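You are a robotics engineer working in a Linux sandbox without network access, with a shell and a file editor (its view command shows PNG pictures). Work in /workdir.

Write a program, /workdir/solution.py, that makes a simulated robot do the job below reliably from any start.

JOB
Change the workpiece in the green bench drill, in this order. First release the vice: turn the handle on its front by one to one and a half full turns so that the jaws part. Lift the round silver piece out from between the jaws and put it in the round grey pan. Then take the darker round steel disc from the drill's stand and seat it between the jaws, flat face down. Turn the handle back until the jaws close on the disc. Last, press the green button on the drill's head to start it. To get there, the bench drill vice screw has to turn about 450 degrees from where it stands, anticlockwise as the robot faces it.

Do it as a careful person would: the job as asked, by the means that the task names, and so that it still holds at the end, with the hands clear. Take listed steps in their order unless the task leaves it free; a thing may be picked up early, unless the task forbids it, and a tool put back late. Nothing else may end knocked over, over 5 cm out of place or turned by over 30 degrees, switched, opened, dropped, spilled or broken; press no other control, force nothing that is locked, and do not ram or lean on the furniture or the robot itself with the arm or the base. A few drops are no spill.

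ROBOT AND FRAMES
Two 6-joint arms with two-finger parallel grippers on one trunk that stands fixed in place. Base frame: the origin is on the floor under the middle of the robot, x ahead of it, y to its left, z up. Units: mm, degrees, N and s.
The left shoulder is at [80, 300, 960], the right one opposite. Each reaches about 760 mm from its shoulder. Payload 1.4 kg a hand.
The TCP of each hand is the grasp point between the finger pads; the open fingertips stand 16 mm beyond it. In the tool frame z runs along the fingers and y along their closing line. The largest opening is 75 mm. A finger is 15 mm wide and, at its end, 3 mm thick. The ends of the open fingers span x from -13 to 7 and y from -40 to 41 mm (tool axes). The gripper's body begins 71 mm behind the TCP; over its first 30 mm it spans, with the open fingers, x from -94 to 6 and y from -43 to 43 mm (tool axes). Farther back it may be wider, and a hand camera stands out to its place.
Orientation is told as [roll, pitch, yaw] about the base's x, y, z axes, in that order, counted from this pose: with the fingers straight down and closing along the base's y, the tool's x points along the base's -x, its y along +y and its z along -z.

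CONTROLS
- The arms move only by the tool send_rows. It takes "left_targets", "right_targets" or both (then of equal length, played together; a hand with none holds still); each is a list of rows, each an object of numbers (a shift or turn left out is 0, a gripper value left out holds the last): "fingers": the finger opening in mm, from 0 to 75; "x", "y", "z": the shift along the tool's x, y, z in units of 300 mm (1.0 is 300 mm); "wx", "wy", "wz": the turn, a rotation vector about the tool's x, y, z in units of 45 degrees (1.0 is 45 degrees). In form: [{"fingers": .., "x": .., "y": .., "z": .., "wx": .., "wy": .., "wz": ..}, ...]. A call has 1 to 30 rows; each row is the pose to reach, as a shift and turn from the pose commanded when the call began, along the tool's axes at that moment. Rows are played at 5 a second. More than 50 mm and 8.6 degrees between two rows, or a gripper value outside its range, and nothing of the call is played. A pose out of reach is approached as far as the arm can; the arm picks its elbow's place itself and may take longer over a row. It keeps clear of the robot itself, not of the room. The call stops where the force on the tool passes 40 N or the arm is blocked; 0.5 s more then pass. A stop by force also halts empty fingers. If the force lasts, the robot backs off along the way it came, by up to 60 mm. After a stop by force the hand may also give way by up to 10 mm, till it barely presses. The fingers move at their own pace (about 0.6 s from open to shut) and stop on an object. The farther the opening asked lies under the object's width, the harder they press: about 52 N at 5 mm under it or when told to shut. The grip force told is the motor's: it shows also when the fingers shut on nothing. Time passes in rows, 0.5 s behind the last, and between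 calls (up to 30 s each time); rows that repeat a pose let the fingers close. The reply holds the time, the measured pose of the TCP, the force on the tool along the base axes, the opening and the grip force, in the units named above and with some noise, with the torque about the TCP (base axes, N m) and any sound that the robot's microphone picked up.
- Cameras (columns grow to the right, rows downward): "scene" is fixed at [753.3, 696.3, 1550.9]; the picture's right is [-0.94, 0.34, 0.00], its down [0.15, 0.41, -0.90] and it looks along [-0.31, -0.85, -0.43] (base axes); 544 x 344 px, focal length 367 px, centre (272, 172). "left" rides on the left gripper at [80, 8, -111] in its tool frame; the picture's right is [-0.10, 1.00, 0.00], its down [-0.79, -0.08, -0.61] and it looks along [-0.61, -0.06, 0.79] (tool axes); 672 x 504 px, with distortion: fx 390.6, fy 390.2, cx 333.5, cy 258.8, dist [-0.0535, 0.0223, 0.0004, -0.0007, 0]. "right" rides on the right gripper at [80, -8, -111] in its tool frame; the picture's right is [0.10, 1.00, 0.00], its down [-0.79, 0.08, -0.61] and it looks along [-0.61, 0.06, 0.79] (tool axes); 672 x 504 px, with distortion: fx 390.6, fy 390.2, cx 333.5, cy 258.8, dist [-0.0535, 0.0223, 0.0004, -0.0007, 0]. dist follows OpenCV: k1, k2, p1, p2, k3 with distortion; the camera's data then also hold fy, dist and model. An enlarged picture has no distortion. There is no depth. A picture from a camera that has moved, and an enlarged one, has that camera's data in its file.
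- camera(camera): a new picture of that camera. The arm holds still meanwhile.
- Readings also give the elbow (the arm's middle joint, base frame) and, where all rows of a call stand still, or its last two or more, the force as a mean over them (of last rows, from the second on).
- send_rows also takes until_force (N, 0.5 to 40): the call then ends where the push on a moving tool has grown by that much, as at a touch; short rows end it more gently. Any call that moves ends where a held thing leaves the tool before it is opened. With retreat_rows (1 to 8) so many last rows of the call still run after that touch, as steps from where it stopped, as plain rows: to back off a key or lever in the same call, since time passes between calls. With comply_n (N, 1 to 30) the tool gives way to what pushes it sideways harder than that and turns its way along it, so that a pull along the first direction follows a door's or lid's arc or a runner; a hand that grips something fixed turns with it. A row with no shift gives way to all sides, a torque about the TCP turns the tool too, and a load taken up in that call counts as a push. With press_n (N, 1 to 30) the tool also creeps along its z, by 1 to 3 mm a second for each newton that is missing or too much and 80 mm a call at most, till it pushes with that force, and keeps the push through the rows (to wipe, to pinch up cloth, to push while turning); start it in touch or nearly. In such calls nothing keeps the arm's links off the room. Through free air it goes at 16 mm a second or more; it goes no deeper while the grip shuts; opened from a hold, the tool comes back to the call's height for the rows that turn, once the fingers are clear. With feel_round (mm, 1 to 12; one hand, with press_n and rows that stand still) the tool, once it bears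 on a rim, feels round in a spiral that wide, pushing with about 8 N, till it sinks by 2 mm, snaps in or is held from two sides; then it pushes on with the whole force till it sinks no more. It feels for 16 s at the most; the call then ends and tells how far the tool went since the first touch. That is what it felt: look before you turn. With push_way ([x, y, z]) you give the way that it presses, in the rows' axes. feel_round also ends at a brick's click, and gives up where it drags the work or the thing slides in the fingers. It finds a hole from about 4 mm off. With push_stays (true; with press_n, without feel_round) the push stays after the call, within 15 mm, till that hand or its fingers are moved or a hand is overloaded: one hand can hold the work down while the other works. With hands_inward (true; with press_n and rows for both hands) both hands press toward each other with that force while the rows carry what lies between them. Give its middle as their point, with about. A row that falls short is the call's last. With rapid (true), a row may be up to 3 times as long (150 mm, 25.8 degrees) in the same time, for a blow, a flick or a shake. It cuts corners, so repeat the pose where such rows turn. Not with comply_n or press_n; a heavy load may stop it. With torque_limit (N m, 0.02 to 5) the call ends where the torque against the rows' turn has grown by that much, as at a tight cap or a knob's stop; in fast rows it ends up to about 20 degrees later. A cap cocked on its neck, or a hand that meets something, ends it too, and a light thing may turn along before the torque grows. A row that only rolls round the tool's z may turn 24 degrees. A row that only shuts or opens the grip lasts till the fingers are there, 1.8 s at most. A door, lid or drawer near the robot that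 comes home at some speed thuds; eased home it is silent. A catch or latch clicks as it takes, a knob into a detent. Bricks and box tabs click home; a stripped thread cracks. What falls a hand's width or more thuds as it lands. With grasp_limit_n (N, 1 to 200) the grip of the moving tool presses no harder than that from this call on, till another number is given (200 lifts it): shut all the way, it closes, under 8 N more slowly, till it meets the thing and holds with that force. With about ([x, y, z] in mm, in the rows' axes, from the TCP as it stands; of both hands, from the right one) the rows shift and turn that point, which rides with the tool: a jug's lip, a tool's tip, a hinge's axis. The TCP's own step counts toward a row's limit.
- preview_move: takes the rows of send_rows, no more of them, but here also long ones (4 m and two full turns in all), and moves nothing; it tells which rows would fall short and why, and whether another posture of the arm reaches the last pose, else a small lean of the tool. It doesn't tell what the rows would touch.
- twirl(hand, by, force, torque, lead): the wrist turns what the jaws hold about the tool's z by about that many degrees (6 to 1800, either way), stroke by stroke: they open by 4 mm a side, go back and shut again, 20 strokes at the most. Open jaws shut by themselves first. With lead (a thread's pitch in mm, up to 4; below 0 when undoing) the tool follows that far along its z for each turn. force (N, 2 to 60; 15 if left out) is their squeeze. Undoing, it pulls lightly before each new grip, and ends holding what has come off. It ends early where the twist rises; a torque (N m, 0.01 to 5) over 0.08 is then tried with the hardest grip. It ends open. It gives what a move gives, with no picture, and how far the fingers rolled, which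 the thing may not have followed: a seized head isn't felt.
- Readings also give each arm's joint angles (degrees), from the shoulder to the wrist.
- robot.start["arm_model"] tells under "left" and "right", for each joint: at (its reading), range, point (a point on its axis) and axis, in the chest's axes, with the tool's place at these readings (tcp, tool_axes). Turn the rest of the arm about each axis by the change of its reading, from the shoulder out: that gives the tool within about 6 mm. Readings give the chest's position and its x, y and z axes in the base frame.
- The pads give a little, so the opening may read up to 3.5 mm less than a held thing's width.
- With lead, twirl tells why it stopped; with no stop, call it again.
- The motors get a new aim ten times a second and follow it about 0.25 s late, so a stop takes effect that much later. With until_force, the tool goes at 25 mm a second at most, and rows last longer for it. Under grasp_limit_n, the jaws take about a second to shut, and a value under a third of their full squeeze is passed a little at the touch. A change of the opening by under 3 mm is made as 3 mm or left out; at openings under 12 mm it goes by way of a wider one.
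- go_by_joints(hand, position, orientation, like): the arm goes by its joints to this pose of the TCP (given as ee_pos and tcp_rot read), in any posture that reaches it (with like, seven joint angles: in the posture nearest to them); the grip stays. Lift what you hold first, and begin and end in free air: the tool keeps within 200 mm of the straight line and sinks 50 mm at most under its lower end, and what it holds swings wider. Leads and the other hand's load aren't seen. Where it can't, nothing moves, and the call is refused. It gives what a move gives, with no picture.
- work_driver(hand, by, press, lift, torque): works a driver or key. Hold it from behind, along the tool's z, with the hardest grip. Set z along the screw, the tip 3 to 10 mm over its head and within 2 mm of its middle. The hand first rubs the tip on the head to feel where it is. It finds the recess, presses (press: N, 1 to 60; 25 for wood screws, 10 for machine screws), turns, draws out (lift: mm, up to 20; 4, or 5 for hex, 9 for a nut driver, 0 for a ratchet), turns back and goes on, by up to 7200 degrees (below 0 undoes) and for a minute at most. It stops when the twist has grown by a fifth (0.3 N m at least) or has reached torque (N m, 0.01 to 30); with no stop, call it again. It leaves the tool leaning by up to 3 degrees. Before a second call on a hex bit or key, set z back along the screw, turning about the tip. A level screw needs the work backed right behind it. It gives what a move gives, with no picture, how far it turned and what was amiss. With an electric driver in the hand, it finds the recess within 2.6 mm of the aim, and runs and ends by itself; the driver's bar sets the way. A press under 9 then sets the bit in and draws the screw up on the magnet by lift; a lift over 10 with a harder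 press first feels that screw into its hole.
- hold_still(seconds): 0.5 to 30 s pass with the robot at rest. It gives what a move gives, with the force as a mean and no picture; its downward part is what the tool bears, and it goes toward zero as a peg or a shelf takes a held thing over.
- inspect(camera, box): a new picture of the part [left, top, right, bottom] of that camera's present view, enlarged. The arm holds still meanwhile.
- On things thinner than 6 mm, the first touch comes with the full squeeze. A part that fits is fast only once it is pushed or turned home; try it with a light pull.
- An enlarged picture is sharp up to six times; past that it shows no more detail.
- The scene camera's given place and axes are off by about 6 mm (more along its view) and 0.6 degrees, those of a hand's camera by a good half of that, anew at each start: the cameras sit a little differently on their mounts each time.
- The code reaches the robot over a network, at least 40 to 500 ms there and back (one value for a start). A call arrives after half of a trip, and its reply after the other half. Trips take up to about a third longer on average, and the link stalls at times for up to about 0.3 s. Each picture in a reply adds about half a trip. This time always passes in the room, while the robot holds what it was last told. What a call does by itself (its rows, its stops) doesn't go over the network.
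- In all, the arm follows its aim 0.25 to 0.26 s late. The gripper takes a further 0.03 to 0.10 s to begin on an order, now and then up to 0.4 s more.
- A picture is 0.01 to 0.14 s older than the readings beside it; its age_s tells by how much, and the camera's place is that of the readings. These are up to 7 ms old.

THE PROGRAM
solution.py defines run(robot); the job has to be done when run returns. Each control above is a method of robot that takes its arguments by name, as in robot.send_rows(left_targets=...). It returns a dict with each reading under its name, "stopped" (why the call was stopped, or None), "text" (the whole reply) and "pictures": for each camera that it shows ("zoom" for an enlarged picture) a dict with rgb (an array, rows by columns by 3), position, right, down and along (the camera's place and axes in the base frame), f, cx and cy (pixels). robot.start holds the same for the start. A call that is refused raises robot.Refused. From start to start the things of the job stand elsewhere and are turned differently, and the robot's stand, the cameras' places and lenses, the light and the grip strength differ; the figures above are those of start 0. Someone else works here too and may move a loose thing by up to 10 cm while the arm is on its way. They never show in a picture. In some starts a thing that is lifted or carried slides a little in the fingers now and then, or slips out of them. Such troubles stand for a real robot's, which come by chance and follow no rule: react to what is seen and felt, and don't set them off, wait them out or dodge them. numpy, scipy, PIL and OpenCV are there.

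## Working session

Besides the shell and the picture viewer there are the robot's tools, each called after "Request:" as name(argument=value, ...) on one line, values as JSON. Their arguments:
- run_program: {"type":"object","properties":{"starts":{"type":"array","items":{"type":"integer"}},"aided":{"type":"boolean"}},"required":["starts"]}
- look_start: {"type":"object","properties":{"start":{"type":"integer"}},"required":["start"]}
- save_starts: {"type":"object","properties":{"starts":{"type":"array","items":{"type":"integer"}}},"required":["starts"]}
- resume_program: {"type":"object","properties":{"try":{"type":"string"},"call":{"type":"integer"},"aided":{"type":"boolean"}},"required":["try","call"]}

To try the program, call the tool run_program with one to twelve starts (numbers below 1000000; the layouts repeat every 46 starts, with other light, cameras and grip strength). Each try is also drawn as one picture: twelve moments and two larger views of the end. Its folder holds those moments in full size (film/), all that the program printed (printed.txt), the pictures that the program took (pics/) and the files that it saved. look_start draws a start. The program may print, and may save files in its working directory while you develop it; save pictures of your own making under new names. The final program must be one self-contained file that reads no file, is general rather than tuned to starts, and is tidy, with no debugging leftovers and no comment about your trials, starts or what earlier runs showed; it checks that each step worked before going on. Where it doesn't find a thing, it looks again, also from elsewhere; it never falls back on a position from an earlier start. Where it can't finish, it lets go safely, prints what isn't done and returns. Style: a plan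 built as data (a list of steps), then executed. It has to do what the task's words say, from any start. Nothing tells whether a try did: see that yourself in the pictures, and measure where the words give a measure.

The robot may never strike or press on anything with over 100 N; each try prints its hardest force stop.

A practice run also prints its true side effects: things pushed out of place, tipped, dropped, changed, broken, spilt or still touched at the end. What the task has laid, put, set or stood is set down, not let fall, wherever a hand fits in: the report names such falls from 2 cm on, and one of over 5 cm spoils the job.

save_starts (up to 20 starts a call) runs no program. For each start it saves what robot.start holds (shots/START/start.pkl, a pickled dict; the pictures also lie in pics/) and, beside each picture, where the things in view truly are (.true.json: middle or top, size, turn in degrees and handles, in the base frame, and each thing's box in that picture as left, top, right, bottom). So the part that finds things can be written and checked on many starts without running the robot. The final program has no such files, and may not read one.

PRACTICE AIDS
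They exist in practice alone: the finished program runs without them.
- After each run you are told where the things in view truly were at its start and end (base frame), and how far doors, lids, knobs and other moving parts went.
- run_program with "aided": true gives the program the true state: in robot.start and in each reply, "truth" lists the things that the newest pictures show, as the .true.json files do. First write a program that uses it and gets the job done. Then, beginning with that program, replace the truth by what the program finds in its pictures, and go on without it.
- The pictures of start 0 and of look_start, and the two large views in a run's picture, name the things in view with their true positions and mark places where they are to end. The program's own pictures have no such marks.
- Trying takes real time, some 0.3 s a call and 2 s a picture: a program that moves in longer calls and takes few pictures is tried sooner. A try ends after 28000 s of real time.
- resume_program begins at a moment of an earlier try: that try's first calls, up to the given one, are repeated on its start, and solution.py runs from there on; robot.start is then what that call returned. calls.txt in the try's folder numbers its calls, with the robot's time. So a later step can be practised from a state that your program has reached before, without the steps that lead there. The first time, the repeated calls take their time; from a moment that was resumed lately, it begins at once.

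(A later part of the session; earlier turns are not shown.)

Request:
run_program(starts=[39,17,31,2,3,4,6,9,10,12,16,22], aided=true)

```text
start 39: the program ran to its end; ended at 346 s after 197 calls; force stops 1, the hardest at 43 N; side effects: billet tipped; picture: runs/019_start39/film.png
truly, at the start (base frame, mm): bench drill vice screw middle [579.0, -18.0, 908.0], turned to 450.0 degrees (shut -2700.0, open 4095.0); aluminium billet middle [671.0, -216.0, 924.0], turned 135.0 degrees; drip pan top [527.0, -80.0, 774.0], turned -49.0 degrees; steel billet middle [615.0, 129.0, 780.0], turned -86.0 degrees; bench drill vice top [670.0, -214.0, 910.0], turned -155.0 degrees; bench drill start button middle [668.0, -156.0, 1240.0], slid to -0.0 (shut 0.0, open 4.0); drip pan middle [527.0, -80.0, 790.0], turned -49.0 degrees; bench drill vice jaw middle [630.0, -128.0, 908.0], slid to 5.0 (shut -30.0, open 46.0); bench drill spindle middle [672.0, -218.0, 1093.0], turned to 0.0 degrees (shut 0.0, open 360.0); bench drill quill middle [672.0, -218.0, 1175.0], slid to -0.0 (shut 0.0, open 85.0); bench drill stop button middle [627.0, -175.0, 1240.0], slid to -0.0 (shut 0.0, open 4.0); bench drill feed lever middle [584.0, -255.0, 1283.0], turned to -0.0 degrees (shut 0.0, open 140.0)
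truly, at the end (base frame, mm): bench drill vice screw middle [580.0, -17.0, 905.0], turned to -0.7 degrees (shut -2700.0, open 4095.0); aluminium billet middle [520.0, -89.0, 794.0], turned 9.0 degrees; drip pan top [535.0, -70.0, 774.0], turned -42.0 degrees; steel billet middle [615.0, 129.0, 780.0], turned -86.0 degrees; bench drill vice top [670.0, -214.0, 910.0], turned -155.0 degrees; bench drill start button middle [668.0, -156.0, 1240.0], slid to -0.0 (shut 0.0, open 4.0); drip pan middle [535.0, -70.0, 790.0], turned -42.0 degrees; bench drill vice jaw middle [628.0, -123.0, 908.0], slid to -0.0 (shut -30.0, open 46.0); bench drill spindle middle [672.0, -218.0, 1093.0], turned to 0.0 degrees (shut 0.0, open 360.0); bench drill quill middle [672.0, -218.0, 1175.0], slid to -0.0 (shut 0.0, open 85.0); bench drill feed lever middle [584.0, -255.0, 1283.0], turned to -0.0 degrees (shut 0.0, open 140.0); bench drill stop button middle [627.0, -175.0, 1240.0], slid to -0.0 (shut 0.0, open 4.0)
truly, parts that move: bench drill vice screw turns from -2700 (shut) to 4095 (open) degrees: 450 at the start, -1.7 to 450.1 on the way, -0.7 at the end; bench drill start button slides from 0 (shut) to 4 (open) mm: -0 at the start, -0 to -0 on the way, -0 at the end; bench drill vice jaw slides from -30 (shut) to 46 (open) mm: 5 at the start, -0 to 5 on the way, -0 at the end; bench drill spindle turns from 0 (shut) to 360 (open) degrees: 0 at the start, 0 to 0 on the way, 0 at the end; bench drill quill slides from 0 (shut) to 85 (open) mm: -0 at the start, -0 to -0 on the way, -0 at the end; bench drill stop button slides from 0 (shut) to 4 (open) mm: -0 at the start, -0 to -0 on the way, -0 at the end; bench drill feed lever turns from 0 (shut) to 140 (open) degrees: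 -0 at the start, -0 to -0 on the way, -0 at the end

start 17: the program ran to its end; ended at 345 s after 192 calls; force stops 0; side effects: billet tipped; billet was dropped, not set down; picture: runs/019_start17/film.png
truly, at the start (base frame, mm): bench drill vice screw middle [603.0, -78.0, 908.0], turned to 450.0 degrees (shut -2700.0, open 4095.0); aluminium billet middle [678.0, 127.0, 924.0], turned -90.0 degrees; drip pan top [695.0, -160.0, 774.0], turned -31.0 degrees; steel billet middle [547.0, -23.0, 780.0], turned -38.0 degrees; bench drill vice top [677.0, 126.0, 910.0], turned -20.0 degrees; bench drill start button middle [638.0, 83.0, 1240.0], slid to -0.0 (shut 0.0, open 4.0); drip pan middle [695.0, -160.0, 790.0], turned -31.0 degrees; bench drill vice jaw middle [645.0, 36.0, 908.0], slid to 5.0 (shut -30.0, open 46.0); bench drill spindle middle [679.0, 129.0, 1093.0], turned to 0.0 degrees (shut 0.0, open 360.0); bench drill quill middle [679.0, 129.0, 1175.0], slid to -0.0 (shut 0.0, open 85.0)
truly, at the end (base frame, mm): bench drill vice screw middle [602.0, -77.0, 906.0], turned to 5.6 degrees (shut -2700.0, open 4095.0); aluminium billet middle [734.0, -146.0, 794.0], turned 165.0 degrees; drip pan top [699.0, -163.0, 774.0], turned -29.0 degrees; steel billet middle [547.0, -23.0, 780.0], turned -38.0 degrees; bench drill vice top [677.0, 126.0, 910.0], turned -20.0 degrees; bench drill start button middle [638.0, 83.0, 1240.0], slid to -0.0 (shut 0.0, open 4.0); drip pan middle [699.0, -163.0, 790.0], turned -29.0 degrees; bench drill vice jaw middle [643.0, 31.0, 908.0], slid to 0.1 (shut -30.0, open 46.0); bench drill spindle middle [679.0, 129.0, 1093.0], turned to 0.0 degrees (shut 0.0, open 360.0); bench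 drill quill middle [679.0, 129.0, 1175.0], slid to -0.0 (shut 0.0, open 85.0)
truly, parts that move: bench drill vice screw turns from -2700 (shut) to 4095 (open) degrees: 450 at the start, 5.6 to 450 on the way, 5.6 at the end; bench drill start button slides from 0 (shut) to 4 (open) mm: -0 at the start, -0 to -0 on the way, -0 at the end; bench drill vice jaw slides from -30 (shut) to 46 (open) mm: 5 at the start, 0.1 to 5 on the way, 0.1 at the end; bench drill spindle turns from 0 (shut) to 360 (open) degrees: 0 at the start, 0 to 0 on the way, 0 at the end; bench drill quill slides from 0 (shut) to 85 (open) mm: -0 at the start, -0 to -0 on the way, -0 at the end; bench drill stop button slides from 0 (shut) to 4 (open) mm: -0 at the start, -0 to -0 on the way, -0 at the end; bench drill feed lever turns from 0 (shut) to 140 (open) degrees: -0 at the start, -0 to -0 on the way, -0 at the end

start 31: the program ran to its end; ended at 407 s after 160 calls; force stops 0; side effects: billet tipped; billet was dropped, not set down; picture: runs/019_start31/film.png
truly, at the start (base frame, mm): bench drill vice screw middle [503.0, 22.0, 908.0], turned to 450.0 degrees (shut -2700.0, open 4095.0); aluminium billet middle [578.0, 227.0, 924.0], turned -90.0 degrees; drip pan top [608.0, -45.0, 774.0], turned -173.0 degrees; steel billet middle [442.0, 97.0, 780.0], turned 17.0 degrees; bench drill vice top [577.0, 226.0, 910.0], turned -20.0 degrees; bench drill start button middle [538.0, 183.0, 1240.0], slid to -0.0 (shut 0.0, open 4.0); bench drill vice jaw middle [545.0, 136.0, 908.0], slid to 5.0 (shut -30.0, open 46.0); bench drill spindle middle [579.0, 229.0, 1093.0], turned to 0.0 degrees (shut 0.0, open 360.0); drip pan middle [608.0, -45.0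, 790.0], turned -173.0 degrees; bench drill quill middle [579.0, 229.0, 1175.0], slid to -0.0 (shut 0.0, open 85.0); bench drill stop button middle [580.0, 167.0, 1240.0], slid to -0.0 (shut 0.0, open 4.0)
truly, at the end (base frame, mm): bench drill vice screw middle [502.0, 23.0, 906.0], turned to 3.5 degrees (shut -2700.0, open 4095.0); aluminium billet middle [661.0, -9.0, 784.0], turned -48.0 degrees; drip pan top [586.0, -55.0, 774.0], turned -168.0 degrees; steel billet middle [442.0, 97.0, 780.0], turned 17.0 degrees; bench drill vice top [577.0, 226.0, 910.0], turned -20.0 degrees; bench drill start button middle [538.0, 183.0, 1240.0], slid to -0.0 (shut 0.0, open 4.0); bench drill vice jaw middle [543.0, 131.0, 908.0], slid to 0.0 (shut -30.0, open 46.0); bench drill spindle middle [579.0, 229.0, 1093.0], turned to 0.0 degrees (shut 0.0, open 360.0); drip pan middle [586.0, -55.0, 790.0], turned -168.0 degrees; bench drill quill middle [579.0, 229.0, 1175.0], slid to -0.0 (shut 0.0, open 85.0); bench drill stop button middle [580.0, 167.0, 1240.0], slid to -0.0 (shut 0.0, open 4.0)
truly, parts that move: bench drill vice screw turns from -2700 (shut) to 4095 (open) degrees: 450 at the start, 3.5 to 450 on the way, 3.5 at the end; bench drill start button slides from 0 (shut) to 4 (open) mm: -0 at the start, -0 to -0 on the way, -0 at the end; bench drill vice jaw slides from -30 (shut) to 46 (open) mm: 5 at the start, 0 to 5 on the way, 0 at the end; bench drill spindle turns from 0 (shut) to 360 (open) degrees: 0 at the start, 0 to 0 on the way, 0 at the end; bench drill quill slides from 0 (shut) to 85 (open) mm: -0 at the start, -0 to -0 on the way, -0 at the end; bench drill stop button slides from 0 (shut) to 4 (open) mm: -0 at the start, -0 to -0 on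 the way, -0 at the end; bench drill feed lever turns from 0 (shut) to 140 (open) degrees: -0 at the start, -0 to -0 on the way, -0 at the end

start 2: the program ran to its end; ended at 786 s after 413 calls; force stops 0; side effects: billet tipped; billet was dropped, not set down; billet was dropped, not set down; picture: runs/019_start2/film.png
truly, at the start (base frame, mm): bench drill vice screw middle [472.0, -3.0, 908.0], turned to 450.0 degrees (shut -2700.0, open 4095.0); aluminium billet middle [677.0, -78.0, 924.0], turned -180.0 degrees; drip pan top [406.0, -127.0, 774.0], turned -24.0 degrees; steel billet middle [399.0, 78.0, 780.0], turned 46.0 degrees; bench drill vice top [676.0, -77.0, 910.0], turned -110.0 degrees; bench drill start button middle [633.0, -38.0, 1240.0], slid to -0.0 (shut 0.0, open 4.0); drip pan middle [406.0, -127.0, 790.0], turned -24.0 degrees; bench drill vice jaw middle [586.0, -45.0, 908.0], slid to 5.0 (shut -30.0, open 46.0); bench drill spindle middle [679.0, -79.0, 1093.0], turned to 0.0 degrees (shut 0.0, open 360.0)
truly, at the end (base frame, mm): bench drill vice screw middle [473.0, -2.0, 905.0], turned to 713.1 degrees (shut -2700.0, open 4095.0); aluminium billet middle [406.0, -126.0, 788.0], turned -88.0 degrees; drip pan top [406.0, -127.0, 774.0], turned -24.0 degrees; steel billet middle [680.0, -77.0, 920.0], turned -92.0 degrees; bench drill vice top [676.0, -77.0, 910.0], turned -110.0 degrees; bench drill start button middle [633.0, -38.0, 1240.0], slid to -0.0 (shut 0.0, open 4.0); drip pan middle [406.0, -127.0, 790.0], turned -24.0 degrees; bench drill vice jaw middle [588.0, -46.0, 908.0], slid to 7.9 (shut -30.0, open 46.0); bench drill spindle middle [679.0, -79.0, 1093.0], turned to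 64145.3 degrees (shut 0.0, open 360.0)
truly, parts that move: bench drill vice screw turns from -2700 (shut) to 4095 (open) degrees: 450 at the start, -24.2 to 713.1 on the way, 713.1 at the end; bench drill start button slides from 0 (shut) to 4 (open) mm: -0 at the start, -0 to 2.4 on the way, -0 at the end; bench drill vice jaw slides from -30 (shut) to 46 (open) mm: 5 at the start, -0.3 to 7.9 on the way, 7.9 at the end; bench drill spindle turns from 0 (shut) to 360 (open) degrees: 0 at the start, 0 to 64145.3 on the way, 64145.3 at the end; bench drill stop button slides from 0 (shut) to 4 (open) mm: -0 at the start, -0 to -0 on the way, -0 at the end; bench drill quill slides from 0 (shut) to 85 (open) mm: -0 at the start, -0 to -0 on the way, 0 at the end; bench drill feed lever turns from 0 (shut) to 140 (open) degrees: -0 at the start, -0 to -0 on the way, -0 at the end

start 3: the program ran to its end; ended at 474 s after 191 calls; force stops 0; side effects: billet tipped; billet was dropped, not set down; picture: runs/019_start3/film.png
truly, at the start (base frame, mm): bench drill vice screw middle [522.0, -3.0, 908.0], turned to 450.0 degrees (shut -2700.0, open 4095.0); aluminium billet middle [727.0, -78.0, 924.0], turned -180.0 degrees; drip pan top [488.0, -84.0, 774.0], turned 66.0 degrees; steel billet middle [555.0, 134.0, 780.0], turned -91.0 degrees; bench drill vice top [726.0, -77.0, 910.0], turned -110.0 degrees; bench drill start button middle [683.0, -38.0, 1240.0], slid to -0.0 (shut 0.0, open 4.0); drip pan middle [488.0, -84.0, 790.0], turned 66.0 degrees; bench drill vice jaw middle [636.0, -45.0, 908.0], slid to 5.0 (shut -30.0, open 46.0)
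truly, at the end (base frame, mm): bench drill vice screw middle [523.0, -2.0, 905.0], turned to 2.4 degrees (shut -2700.0, open 4095.0); aluminium billet middle [573.0, -116.0, 790.0], turned -69.0 degrees; drip pan top [481.0, -80.0, 774.0], turned 65.0 degrees; steel billet middle [555.0, 134.0, 780.0], turned -91.0 degrees; bench drill vice top [726.0, -77.0, 910.0], turned -110.0 degrees; bench drill start button middle [683.0, -38.0, 1240.0], slid to -0.0 (shut 0.0, open 4.0); drip pan middle [481.0, -80.0, 790.0], turned 65.0 degrees; bench drill vice jaw middle [631.0, -43.0, 908.0], slid to 0.0 (shut -30.0, open 46.0); bench drill spindle middle [729.0, -79.0, 1093.0], turned to 0.0 degrees (shut 0.0, open 360.0)
truly, parts that move: bench drill vice screw turns from -2700 (shut) to 4095 (open) degrees: 450 at the start, 2.4 to 450.1 on the way, 2.4 at the end; bench drill start button slides from 0 (shut) to 4 (open) mm: -0 at the start, -0 to -0 on the way, -0 at the end; bench drill vice jaw slides from -30 (shut) to 46 (open) mm: 5 at the start, 0 to 5 on the way, 0 at the end; bench drill spindle turns from 0 (shut) to 360 (open) degrees: 0 at the start, 0 to 0 on the way, 0 at the end; bench drill stop button slides from 0 (shut) to 4 (open) mm: -0 at the start, -0 to -0 on the way, -0 at the end; bench drill quill slides from 0 (shut) to 85 (open) mm: -0 at the start, -0 to -0 on the way, -0 at the end; bench drill feed lever turns from 0 (shut) to 140 (open) degrees: -0 at the start, -0 to -0 on the way, -0 at the end

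start 4: the program ran to its end; ended at 568 s after 233 calls; force stops 0; side effects: billet on the floor; billet was dropped, not set down; picture: runs/019_start4/film.png
truly, at the start (base frame, mm): bench drill vice screw middle [472.0, -3.0, 908.0], turned to 450.0 degrees (shut -2700.0, open 4095.0); aluminium billet middle [677.0, -78.0, 924.0], turned -180.0 degrees; drip pan top [445.0, -68.0, 774.0], turned 18.0 degrees; steel billet middle [478.0, 90.0, 780.0], turned 132.0 degrees; bench drill vice top [676.0, -77.0, 910.0], turned -110.0 degrees; bench drill start button middle [633.0, -38.0, 1240.0], slid to -0.0 (shut 0.0, open 4.0); drip pan middle [445.0, -68.0, 790.0], turned 18.0 degrees; bench drill vice jaw middle [586.0, -45.0, 908.0], slid to 5.0 (shut -30.0, open 46.0); bench drill spindle middle [679.0, -79.0, 1093.0], turned to 0.0 degrees (shut 0.0, open 360.0)
truly, at the end (base frame, mm): bench drill vice screw middle [473.0, -2.0, 905.0], turned to -1.1 degrees (shut -2700.0, open 4095.0); aluminium billet middle [1033.0, -988.0, 14.0], turned -35.0 degrees; drip pan top [448.0, -62.0, 774.0], turned 20.0 degrees; steel billet middle [478.0, 90.0, 780.0], turned 132.0 degrees; bench drill vice top [676.0, -77.0, 910.0], turned -110.0 degrees; bench drill start button middle [633.0, -38.0, 1240.0], slid to -0.0 (shut 0.0, open 4.0); drip pan middle [448.0, -62.0, 790.0], turned 20.0 degrees; bench drill vice jaw middle [581.0, -43.0, 908.0], slid to -0.0 (shut -30.0, open 46.0); bench drill spindle middle [679.0, -79.0, 1093.0], turned to 0.0 degrees (shut 0.0, open 360.0)
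truly, parts that move: bench drill vice screw turns from -2700 (shut) to 4095 (open) degrees: 450 at the start, -1.1 to 450.1 on the way, -1.1 at the end; bench drill start button slides from 0 (shut) to 4 (open) mm: -0 at the start, -0 to -0 on the way, -0 at the end; bench drill vice jaw slides from -30 (shut) to 46 (open) mm: 5 at the start, -0 to 5 on the way, -0 at the end; bench drill spindle turns from 0 (shut) to 360 (open) degrees: 0 at the start, 0 to 0 on the way, 0 at the end; bench drill quill slides from 0 (shut) to 85 (open) mm: -0 at the start, -0 to -0 on the way, -0 at the end; bench drill feed lever turns from 0 (shut) to 140 (open) degrees: -0 at the start, -0 to -0 on the way, -0 at the end; bench drill stop button slides from 0 (shut) to 4 (open) mm: -0 at the start, -0 to -0 on the way, -0 at the end

start 6: the program ran to its end; ended at 603 s after 287 calls; force stops 0; side effects: billet on the floor; drip pan was pushed out of place; billet was dropped, not set down; billet was dropped, not set down; picture: runs/019_start6/film.png
truly, at the start (base frame, mm): bench drill vice screw middle [522.0, -3.0, 908.0], turned to 450.0 degrees (shut -2700.0, open 4095.0); aluminium billet middle [727.0, -78.0, 924.0], turned -180.0 degrees; drip pan top [510.0, -75.0, 774.0], turned -150.0 degrees; steel billet middle [441.0, 124.0, 780.0], turned -1.0 degrees; bench drill vice top [726.0, -77.0, 910.0], turned -110.0 degrees; bench drill start button middle [683.0, -38.0, 1240.0], slid to -0.0 (shut 0.0, open 4.0); drip pan middle [510.0, -75.0, 790.0], turned -150.0 degrees; bench drill vice jaw middle [636.0, -45.0, 908.0], slid to 5.0 (shut -30.0, open 46.0); bench drill spindle middle [729.0, -79.0, 1093.0], turned to 0.0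 degrees (shut 0.0, open 360.0)
truly, at the end (base frame, mm): bench drill vice screw middle [523.0, -2.0, 905.0], turned to 1080.0 degrees (shut -2700.0, open 4095.0); aluminium billet middle [434.0, -4.0, 788.0], turned -22.0 degrees; drip pan top [449.0, -36.0, 774.0], turned -147.0 degrees; bench drill vice top [726.0, -77.0, 910.0], turned -110.0 degrees; bench drill start button middle [683.0, -38.0, 1240.0], slid to -0.0 (shut 0.0, open 4.0); drip pan middle [449.0, -36.0, 790.0], turned -147.0 degrees; bench drill vice jaw middle [642.0, -47.0, 908.0], slid to 12.0 (shut -30.0, open 46.0); bench drill spindle middle [729.0, -79.0, 1093.0], turned to 0.0 degrees (shut 0.0, open 360.0)
truly, parts that move: bench drill vice screw turns from -2700 (shut) to 4095 (open) degrees: 450 at the start, 1.1 to 1080 on the way, 1080 at the end; bench drill start button slides from 0 (shut) to 4 (open) mm: -0 at the start, -0 to -0 on the way, -0 at the end; bench drill vice jaw slides from -30 (shut) to 46 (open) mm: 5 at the start, 0 to 12 on the way, 12 at the end; bench drill spindle turns from 0 (shut) to 360 (open) degrees: 0 at the start, 0 to 0 on the way, 0 at the end; bench drill stop button slides from 0 (shut) to 4 (open) mm: -0 at the start, -0 to -0 on the way, -0 at the end; bench drill quill slides from 0 (shut) to 85 (open) mm: -0 at the start, -0 to -0 on the way, -0 at the end; bench drill feed lever turns from 0 (shut) to 140 (open) degrees: -0 at the start, -0 to -0 on the way, -0 at the end

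start 9: the program ran to its end; ended at 341 s after 148 calls; force stops 0; side effects: billet tipped; billet was dropped, not set down; picture: runs/019_start9/film.png
truly, at the start (base frame, mm): bench drill vice screw middle [513.0, -57.0, 908.0], turned to 450.0 degrees (shut -2700.0, open 4095.0); aluminium billet middle [711.0, 35.0, 924.0], turned -135.0 degrees; steel billet middle [496.0, 18.0, 780.0], turned 143.0 degrees; bench drill vice top [709.0, 34.0, 910.0], turned -65.0 degrees; bench drill start button middle [651.0, 32.0, 1240.0], slid to -0.0 (shut 0.0, open 4.0); drip pan middle [516.0, -173.0, 790.0], turned 19.0 degrees; bench drill vice jaw middle [623.0, -6.0, 908.0], slid to 5.0 (shut -30.0, open 46.0)
truly, at the end (base frame, mm): bench drill vice screw middle [512.0, -56.0, 905.0], turned to 0.1 degrees (shut -2700.0, open 4095.0); aluminium billet middle [564.0, -169.0, 794.0], turned -95.0 degrees; drip pan top [522.0, -176.0, 774.0], turned 17.0 degrees; steel billet middle [496.0, 18.0, 780.0], turned 143.0 degrees; bench drill vice top [709.0, 34.0, 910.0], turned -65.0 degrees; bench drill start button middle [651.0, 32.0, 1240.0], slid to -0.0 (shut 0.0, open 4.0); drip pan middle [522.0, -176.0, 790.0], turned 17.0 degrees; bench drill vice jaw middle [618.0, -8.0, 908.0], slid to 0.0 (shut -30.0, open 46.0)
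truly, parts that move: bench drill vice screw turns from -2700 (shut) to 4095 (open) degrees: 450 at the start, 0.1 to 450 on the way, 0.1 at the end; bench drill start button slides from 0 (shut) to 4 (open) mm: -0 at the start, -0 to -0 on the way, -0 at the end; bench drill vice jaw slides from -30 (shut) to 46 (open) mm: 5 at the start, 0 to 5 on the way, 0 at the end; bench drill spindle turns from 0 (shut) to 360 (open) degrees: 0 at the start, 0 to 0 on the way, 0 at the end; bench drill quill slides from 0 (shut) to 85 (open) mm: -0 at the start, -0 to -0 on the way, -0 at the end; bench drill stop button slides from 0 (shut) to 4 (open) mm: -0 at the start, -0 to -0 on the way, -0 at the end; bench drill feed lever turns from 0 (shut) to 140 (open) degrees: -0 at the start, -0 to -0 on the way, -0 at the end

start 10: the program ran to its end; ended at 255 s after 138 calls; force stops 0; side effects: billet tipped; billet was dropped, not set down; picture: runs/019_start10/film.png
truly, at the start (base frame, mm): bench drill vice screw middle [513.0, -57.0, 908.0], turned to 450.0 degrees (shut -2700.0, open 4095.0); aluminium billet middle [711.0, 35.0, 924.0], turned -135.0 degrees; drip pan top [508.0, -143.0, 774.0], turned -58.0 degrees; steel billet middle [397.0, -73.0, 780.0], turned 72.0 degrees; bench drill vice top [709.0, 34.0, 910.0], turned -65.0 degrees; bench drill start button middle [651.0, 32.0, 1240.0], slid to -0.0 (shut 0.0, open 4.0); drip pan middle [508.0, -143.0, 790.0], turned -58.0 degrees; bench drill vice jaw middle [623.0, -6.0, 908.0], slid to 5.0 (shut -30.0, open 46.0)
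truly, at the end (base frame, mm): bench drill vice screw middle [512.0, -56.0, 905.0], turned to -0.2 degrees (shut -2700.0, open 4095.0); aluminium billet middle [547.0, -107.0, 794.0], turned 84.0 degrees; drip pan top [522.0, -136.0, 774.0], turned -61.0 degrees; steel billet middle [397.0, -73.0, 780.0], turned 72.0 degrees; bench drill vice top [709.0, 34.0, 910.0], turned -65.0 degrees; bench drill start button middle [651.0, 32.0, 1240.0], slid to -0.0 (shut 0.0, open 4.0); drip pan middle [522.0, -136.0, 790.0], turned -61.0 degrees; bench drill vice jaw middle [618.0, -8.0, 908.0], slid to -0.0 (shut -30.0, open 46.0)
truly, parts that move: bench drill vice screw turns from -2700 (shut) to 4095 (open) degrees: 450 at the start, -0.2 to 450 on the way, -0.2 at the end; bench drill start button slides from 0 (shut) to 4 (open) mm: -0 at the start, -0 to -0 on the way, -0 at the end; bench drill vice jaw slides from -30 (shut) to 46 (open) mm: 5 at the start, -0 to 5 on the way, -0 at the end; bench drill spindle turns from 0 (shut) to 360 (open) degrees: 0 at the start, 0 to 0 on the way, 0 at the end; bench drill quill slides from 0 (shut) to 85 (open) mm: -0 at the start, -0 to -0 on the way, -0 at the end; bench drill stop button slides from 0 (shut) to 4 (open) mm: -0 at the start, -0 to -0 on the way, -0 at the end; bench drill feed lever turns from 0 (shut) to 140 (open) degrees: -0 at the start, -0 to -0 on the way, -0 at the end

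start 12: the program ran to its end; ended at 404 s after 198 calls; force stops 0; side effects: billet was dropped, not set down; picture: runs/019_start12/film.png
truly, at the start (base frame, mm): bench drill vice screw middle [513.0, -57.0, 908.0], turned to 450.0 degrees (shut -2700.0, open 4095.0); aluminium billet middle [711.0, 35.0, 924.0], turned -135.0 degrees; drip pan top [513.0, -176.0, 774.0], turned 141.0 degrees; steel billet middle [393.0, -47.0, 780.0], turned 109.0 degrees; bench drill vice top [709.0, 34.0, 910.0], turned -65.0 degrees; bench drill start button middle [651.0, 32.0, 1240.0], slid to -0.0 (shut 0.0, open 4.0); drip pan middle [513.0, -176.0, 790.0], turned 141.0 degrees; bench drill vice jaw middle [623.0, -6.0, 908.0], slid to 5.0 (shut -30.0, open 46.0)
truly, at the end (base frame, mm): bench drill vice screw middle [512.0, -56.0, 905.0], turned to 0.8 degrees (shut -2700.0, open 4095.0); aluminium billet middle [502.0, -192.0, 788.0], turned 33.0 degrees; drip pan top [516.0, -185.0, 774.0], turned 141.0 degrees; steel billet middle [393.0, -47.0, 780.0], turned 109.0 degrees; bench drill vice top [709.0, 34.0, 910.0], turned -65.0 degrees; bench drill start button middle [651.0, 32.0, 1240.0], slid to -0.0 (shut 0.0, open 4.0); drip pan middle [516.0, -185.0, 790.0], turned 141.0 degrees; bench drill vice jaw middle [618.0, -8.0, 908.0], slid to 0.0 (shut -30.0, open 46.0)
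truly, parts that move: bench drill vice screw turns from -2700 (shut) to 4095 (open) degrees: 450 at the start, 0.8 to 450 on the way, 0.8 at the end; bench drill start button slides from 0 (shut) to 4 (open) mm: -0 at the start, -0 to -0 on the way, -0 at the end; bench drill vice jaw slides from -30 (shut) to 46 (open) mm: 5 at the start, 0 to 5 on the way, 0 at the end; bench drill spindle turns from 0 (shut) to 360 (open) degrees: 0 at the start, 0 to 0 on the way, 0 at the end; bench drill quill slides from 0 (shut) to 85 (open) mm: -0 at the start, -0 to -0 on the way, -0 at the end; bench drill stop button slides from 0 (shut) to 4 (open) mm: -0 at the start, -0 to -0 on the way, -0 at the end; bench drill feed lever turns from 0 (shut) to 140 (open) degrees: -0 at the start, -0 to -0 on the way, -0 at the end

start 16: the program ran to its end; ended at 403 s after 180 calls; force stops 0; side effects: billet tipped; billet was dropped, not set down; picture: runs/019_start16/film.png
truly, at the start (base frame, mm): bench drill vice screw middle [572.0, -3.0, 908.0], turned to 450.0 degrees (shut -2700.0, open 4095.0); aluminium billet middle [777.0, -78.0, 924.0], turned -180.0 degrees; drip pan top [490.0, -99.0, 774.0], turned -42.0 degrees; steel billet middle [486.0, 96.0, 780.0], turned 103.0 degrees; bench drill vice top [776.0, -77.0, 910.0], turned -110.0 degrees; bench drill start button middle [733.0, -38.0, 1240.0], slid to -0.0 (shut 0.0, open 4.0); drip pan middle [490.0, -99.0, 790.0], turned -42.0 degrees; bench drill vice jaw middle [686.0, -45.0, 908.0], slid to 5.0 (shut -30.0, open 46.0)
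truly, at the end (base frame, mm): bench drill vice screw middle [573.0, -2.0, 906.0], turned to 8.7 degrees (shut -2700.0, open 4095.0); aluminium billet middle [663.0, -9.0, 790.0], turned -5.0 degrees; drip pan top [490.0, -99.0, 774.0], turned -42.0 degrees; steel billet middle [486.0, 96.0, 780.0], turned 103.0 degrees; bench drill vice top [776.0, -77.0, 910.0], turned -110.0 degrees; bench drill start button middle [733.0, -38.0, 1240.0], slid to -0.0 (shut 0.0, open 4.0); drip pan middle [490.0, -99.0, 790.0], turned -42.0 degrees; bench drill vice jaw middle [681.0, -43.0, 908.0], slid to 0.1 (shut -30.0, open 46.0)
truly, parts that move: bench drill vice screw turns from -2700 (shut) to 4095 (open) degrees: 450 at the start, 0.1 to 450 on the way, 8.7 at the end; bench drill start button slides from 0 (shut) to 4 (open) mm: -0 at the start, -0 to -0 on the way, -0 at the end; bench drill vice jaw slides from -30 (shut) to 46 (open) mm: 5 at the start, 0 to 5 on the way, 0.1 at the end; bench drill spindle turns from 0 (shut) to 360 (open) degrees: 0 at the start, 0 to 0 on the way, 0 at the end; bench drill stop button slides from 0 (shut) to 4 (open) mm: -0 at the start, -0 to -0 on the way, -0 at the end; bench drill feed lever turns from 0 (shut) to 140 (open) degrees: -0 at the start, -0 to -0 on the way, -0 at the end; bench drill quill slides from 0 (shut) to 85 (open) mm: -0 at the start, -0 to -0 on the way, -0 at the end

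start 22: the program ran to its end; ended at 357 s after 155 calls; force stops 0; side effects: billet tipped; billet on the floor; billet was dropped, not set down; picture: runs/019_start22/film.png
truly, at the start (base frame, mm): bench drill vice screw middle [522.0, -3.0, 908.0], turned to 450.0 degrees (shut -2700.0, open 4095.0); aluminium billet middle [727.0, -78.0, 924.0], turned -180.0 degrees; drip pan top [514.0, -82.0, 774.0], turned 86.0 degrees; steel billet middle [464.0, 122.0, 780.0], turned -75.0 degrees; bench drill vice top [726.0, -77.0, 910.0], turned -110.0 degrees; bench drill start button middle [683.0, -38.0, 1240.0], slid to -0.0 (shut 0.0, open 4.0); drip pan middle [514.0, -82.0, 790.0], turned 86.0 degrees; bench drill vice jaw middle [636.0, -45.0, 908.0], slid to 5.0 (shut -30.0, open 46.0); bench drill spindle middle [729.0, -79.0, 1093.0], turned to 0.0 degrees (shut 0.0, open 360.0)
truly, at the end (base frame, mm): bench drill vice screw middle [523.0, -2.0, 905.0], turned to 0.1 degrees (shut -2700.0, open 4095.0); aluminium billet middle [1809.0, -3023.0, 20.0], turned 90.0 degrees; drip pan top [516.0, -79.0, 774.0], turned 88.0 degrees; steel billet middle [464.0, 122.0, 780.0], turned -75.0 degrees; bench drill vice top [726.0, -77.0, 910.0], turned -110.0 degrees; bench drill start button middle [683.0, -38.0, 1240.0], slid to -0.0 (shut 0.0, open 4.0); drip pan middle [516.0, -79.0, 790.0], turned 88.0 degrees; bench drill vice jaw middle [631.0, -43.0, 908.0], slid to 0.0 (shut -30.0, open 46.0); bench drill spindle middle [729.0, -79.0, 1093.0], turned to 0.0 degrees (shut 0.0, open 360.0)
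truly, parts that move: bench drill vice screw turns from -2700 (shut) to 4095 (open) degrees: 450 at the start, 0.1 to 450.4 on the way, 0.1 at the end; bench drill start button slides from 0 (shut) to 4 (open) mm: -0 at the start, -0 to -0 on the way, -0 at the end; bench drill vice jaw slides from -30 (shut) to 46 (open) mm: 5 at the start, 0 to 5 on the way, 0 at the end; bench drill spindle turns from 0 (shut) to 360 (open) degrees: 0 at the start, 0 to 0 on the way, 0 at the end; bench drill stop button slides from 0 (shut) to 4 (open) mm: -0 at the start, -0 to -0 on the way, -0 at the end; bench drill quill slides from 0 (shut) to 85 (open) mm: -0 at the start, -0 to -0 on the way, -0 at the end; bench drill feed lever turns from 0 (shut) to 140 (open) degrees: -0 at the start, -0 to -0 on the way, -0 at the end
```

```bash
cd /workdir; ls runs | tail -20; wc -l src/*.py; cat dev/drop.py
```

```text
018_start19
018_start21
018_start28
018_start31
018_start34
018_start39
018_start5
018_start7
019_start10
019_start12
019_start16
019_start17
019_start2
019_start22
019_start3
019_start31
019_start39
019_start4
019_start6
019_start9
  137 src/10_geometry.py
  117 src/20_model.py
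  326 src/30_vision.py
  179 src/40_arm.py
  202 src/50_control.py
  104 src/60_bench.py
  191 src/70_worker.py
  437 src/80_skills.py
   40 src/90_plan.py
 1733 total
# practice only: lets a carried piece fall, to try the recovery
_sweep=Arm.sweep; _follow0=Arm.follow; Tr.drops={'silver piece':2,'steel disc':1}; Tr.rng=np.random.default_rng(int(time.time()*1000)%100000)
def _dropping(arm,postures,*a,**k):
    if arm.held and len(postures)>=7 and Tr.drops[arm.held.name] and Tr.sweeping and arm.tool()[2,2]<-.45:
        Tr.drops[arm.held.name]-=1; cut=Tr.rng.integers(2,len(postures)); _follow0(arm,postures[:cut]); note('DROP',arm.held.name,tplace(arm.held.name))
        arm.send([{'fingers':52.}]); arm.send([{'fingers':0.}]*5); note('LANDED',tplace(arm.held.name)); raise Setback('dropped on purpose')
    return _follow0(arm,postures,*a,**k)
def _sweeping(arm,*a):
    Tr.sweeping=True
    try: return _sweep(arm,*a)
    finally: Tr.sweeping=False
Tr.sweeping=False; Arm.follow=_dropping; Arm.sweep=_sweeping; ATTEMPTS=5
_print=print
def print(*a): note('PRINT',*a)
run=traced(run)
```

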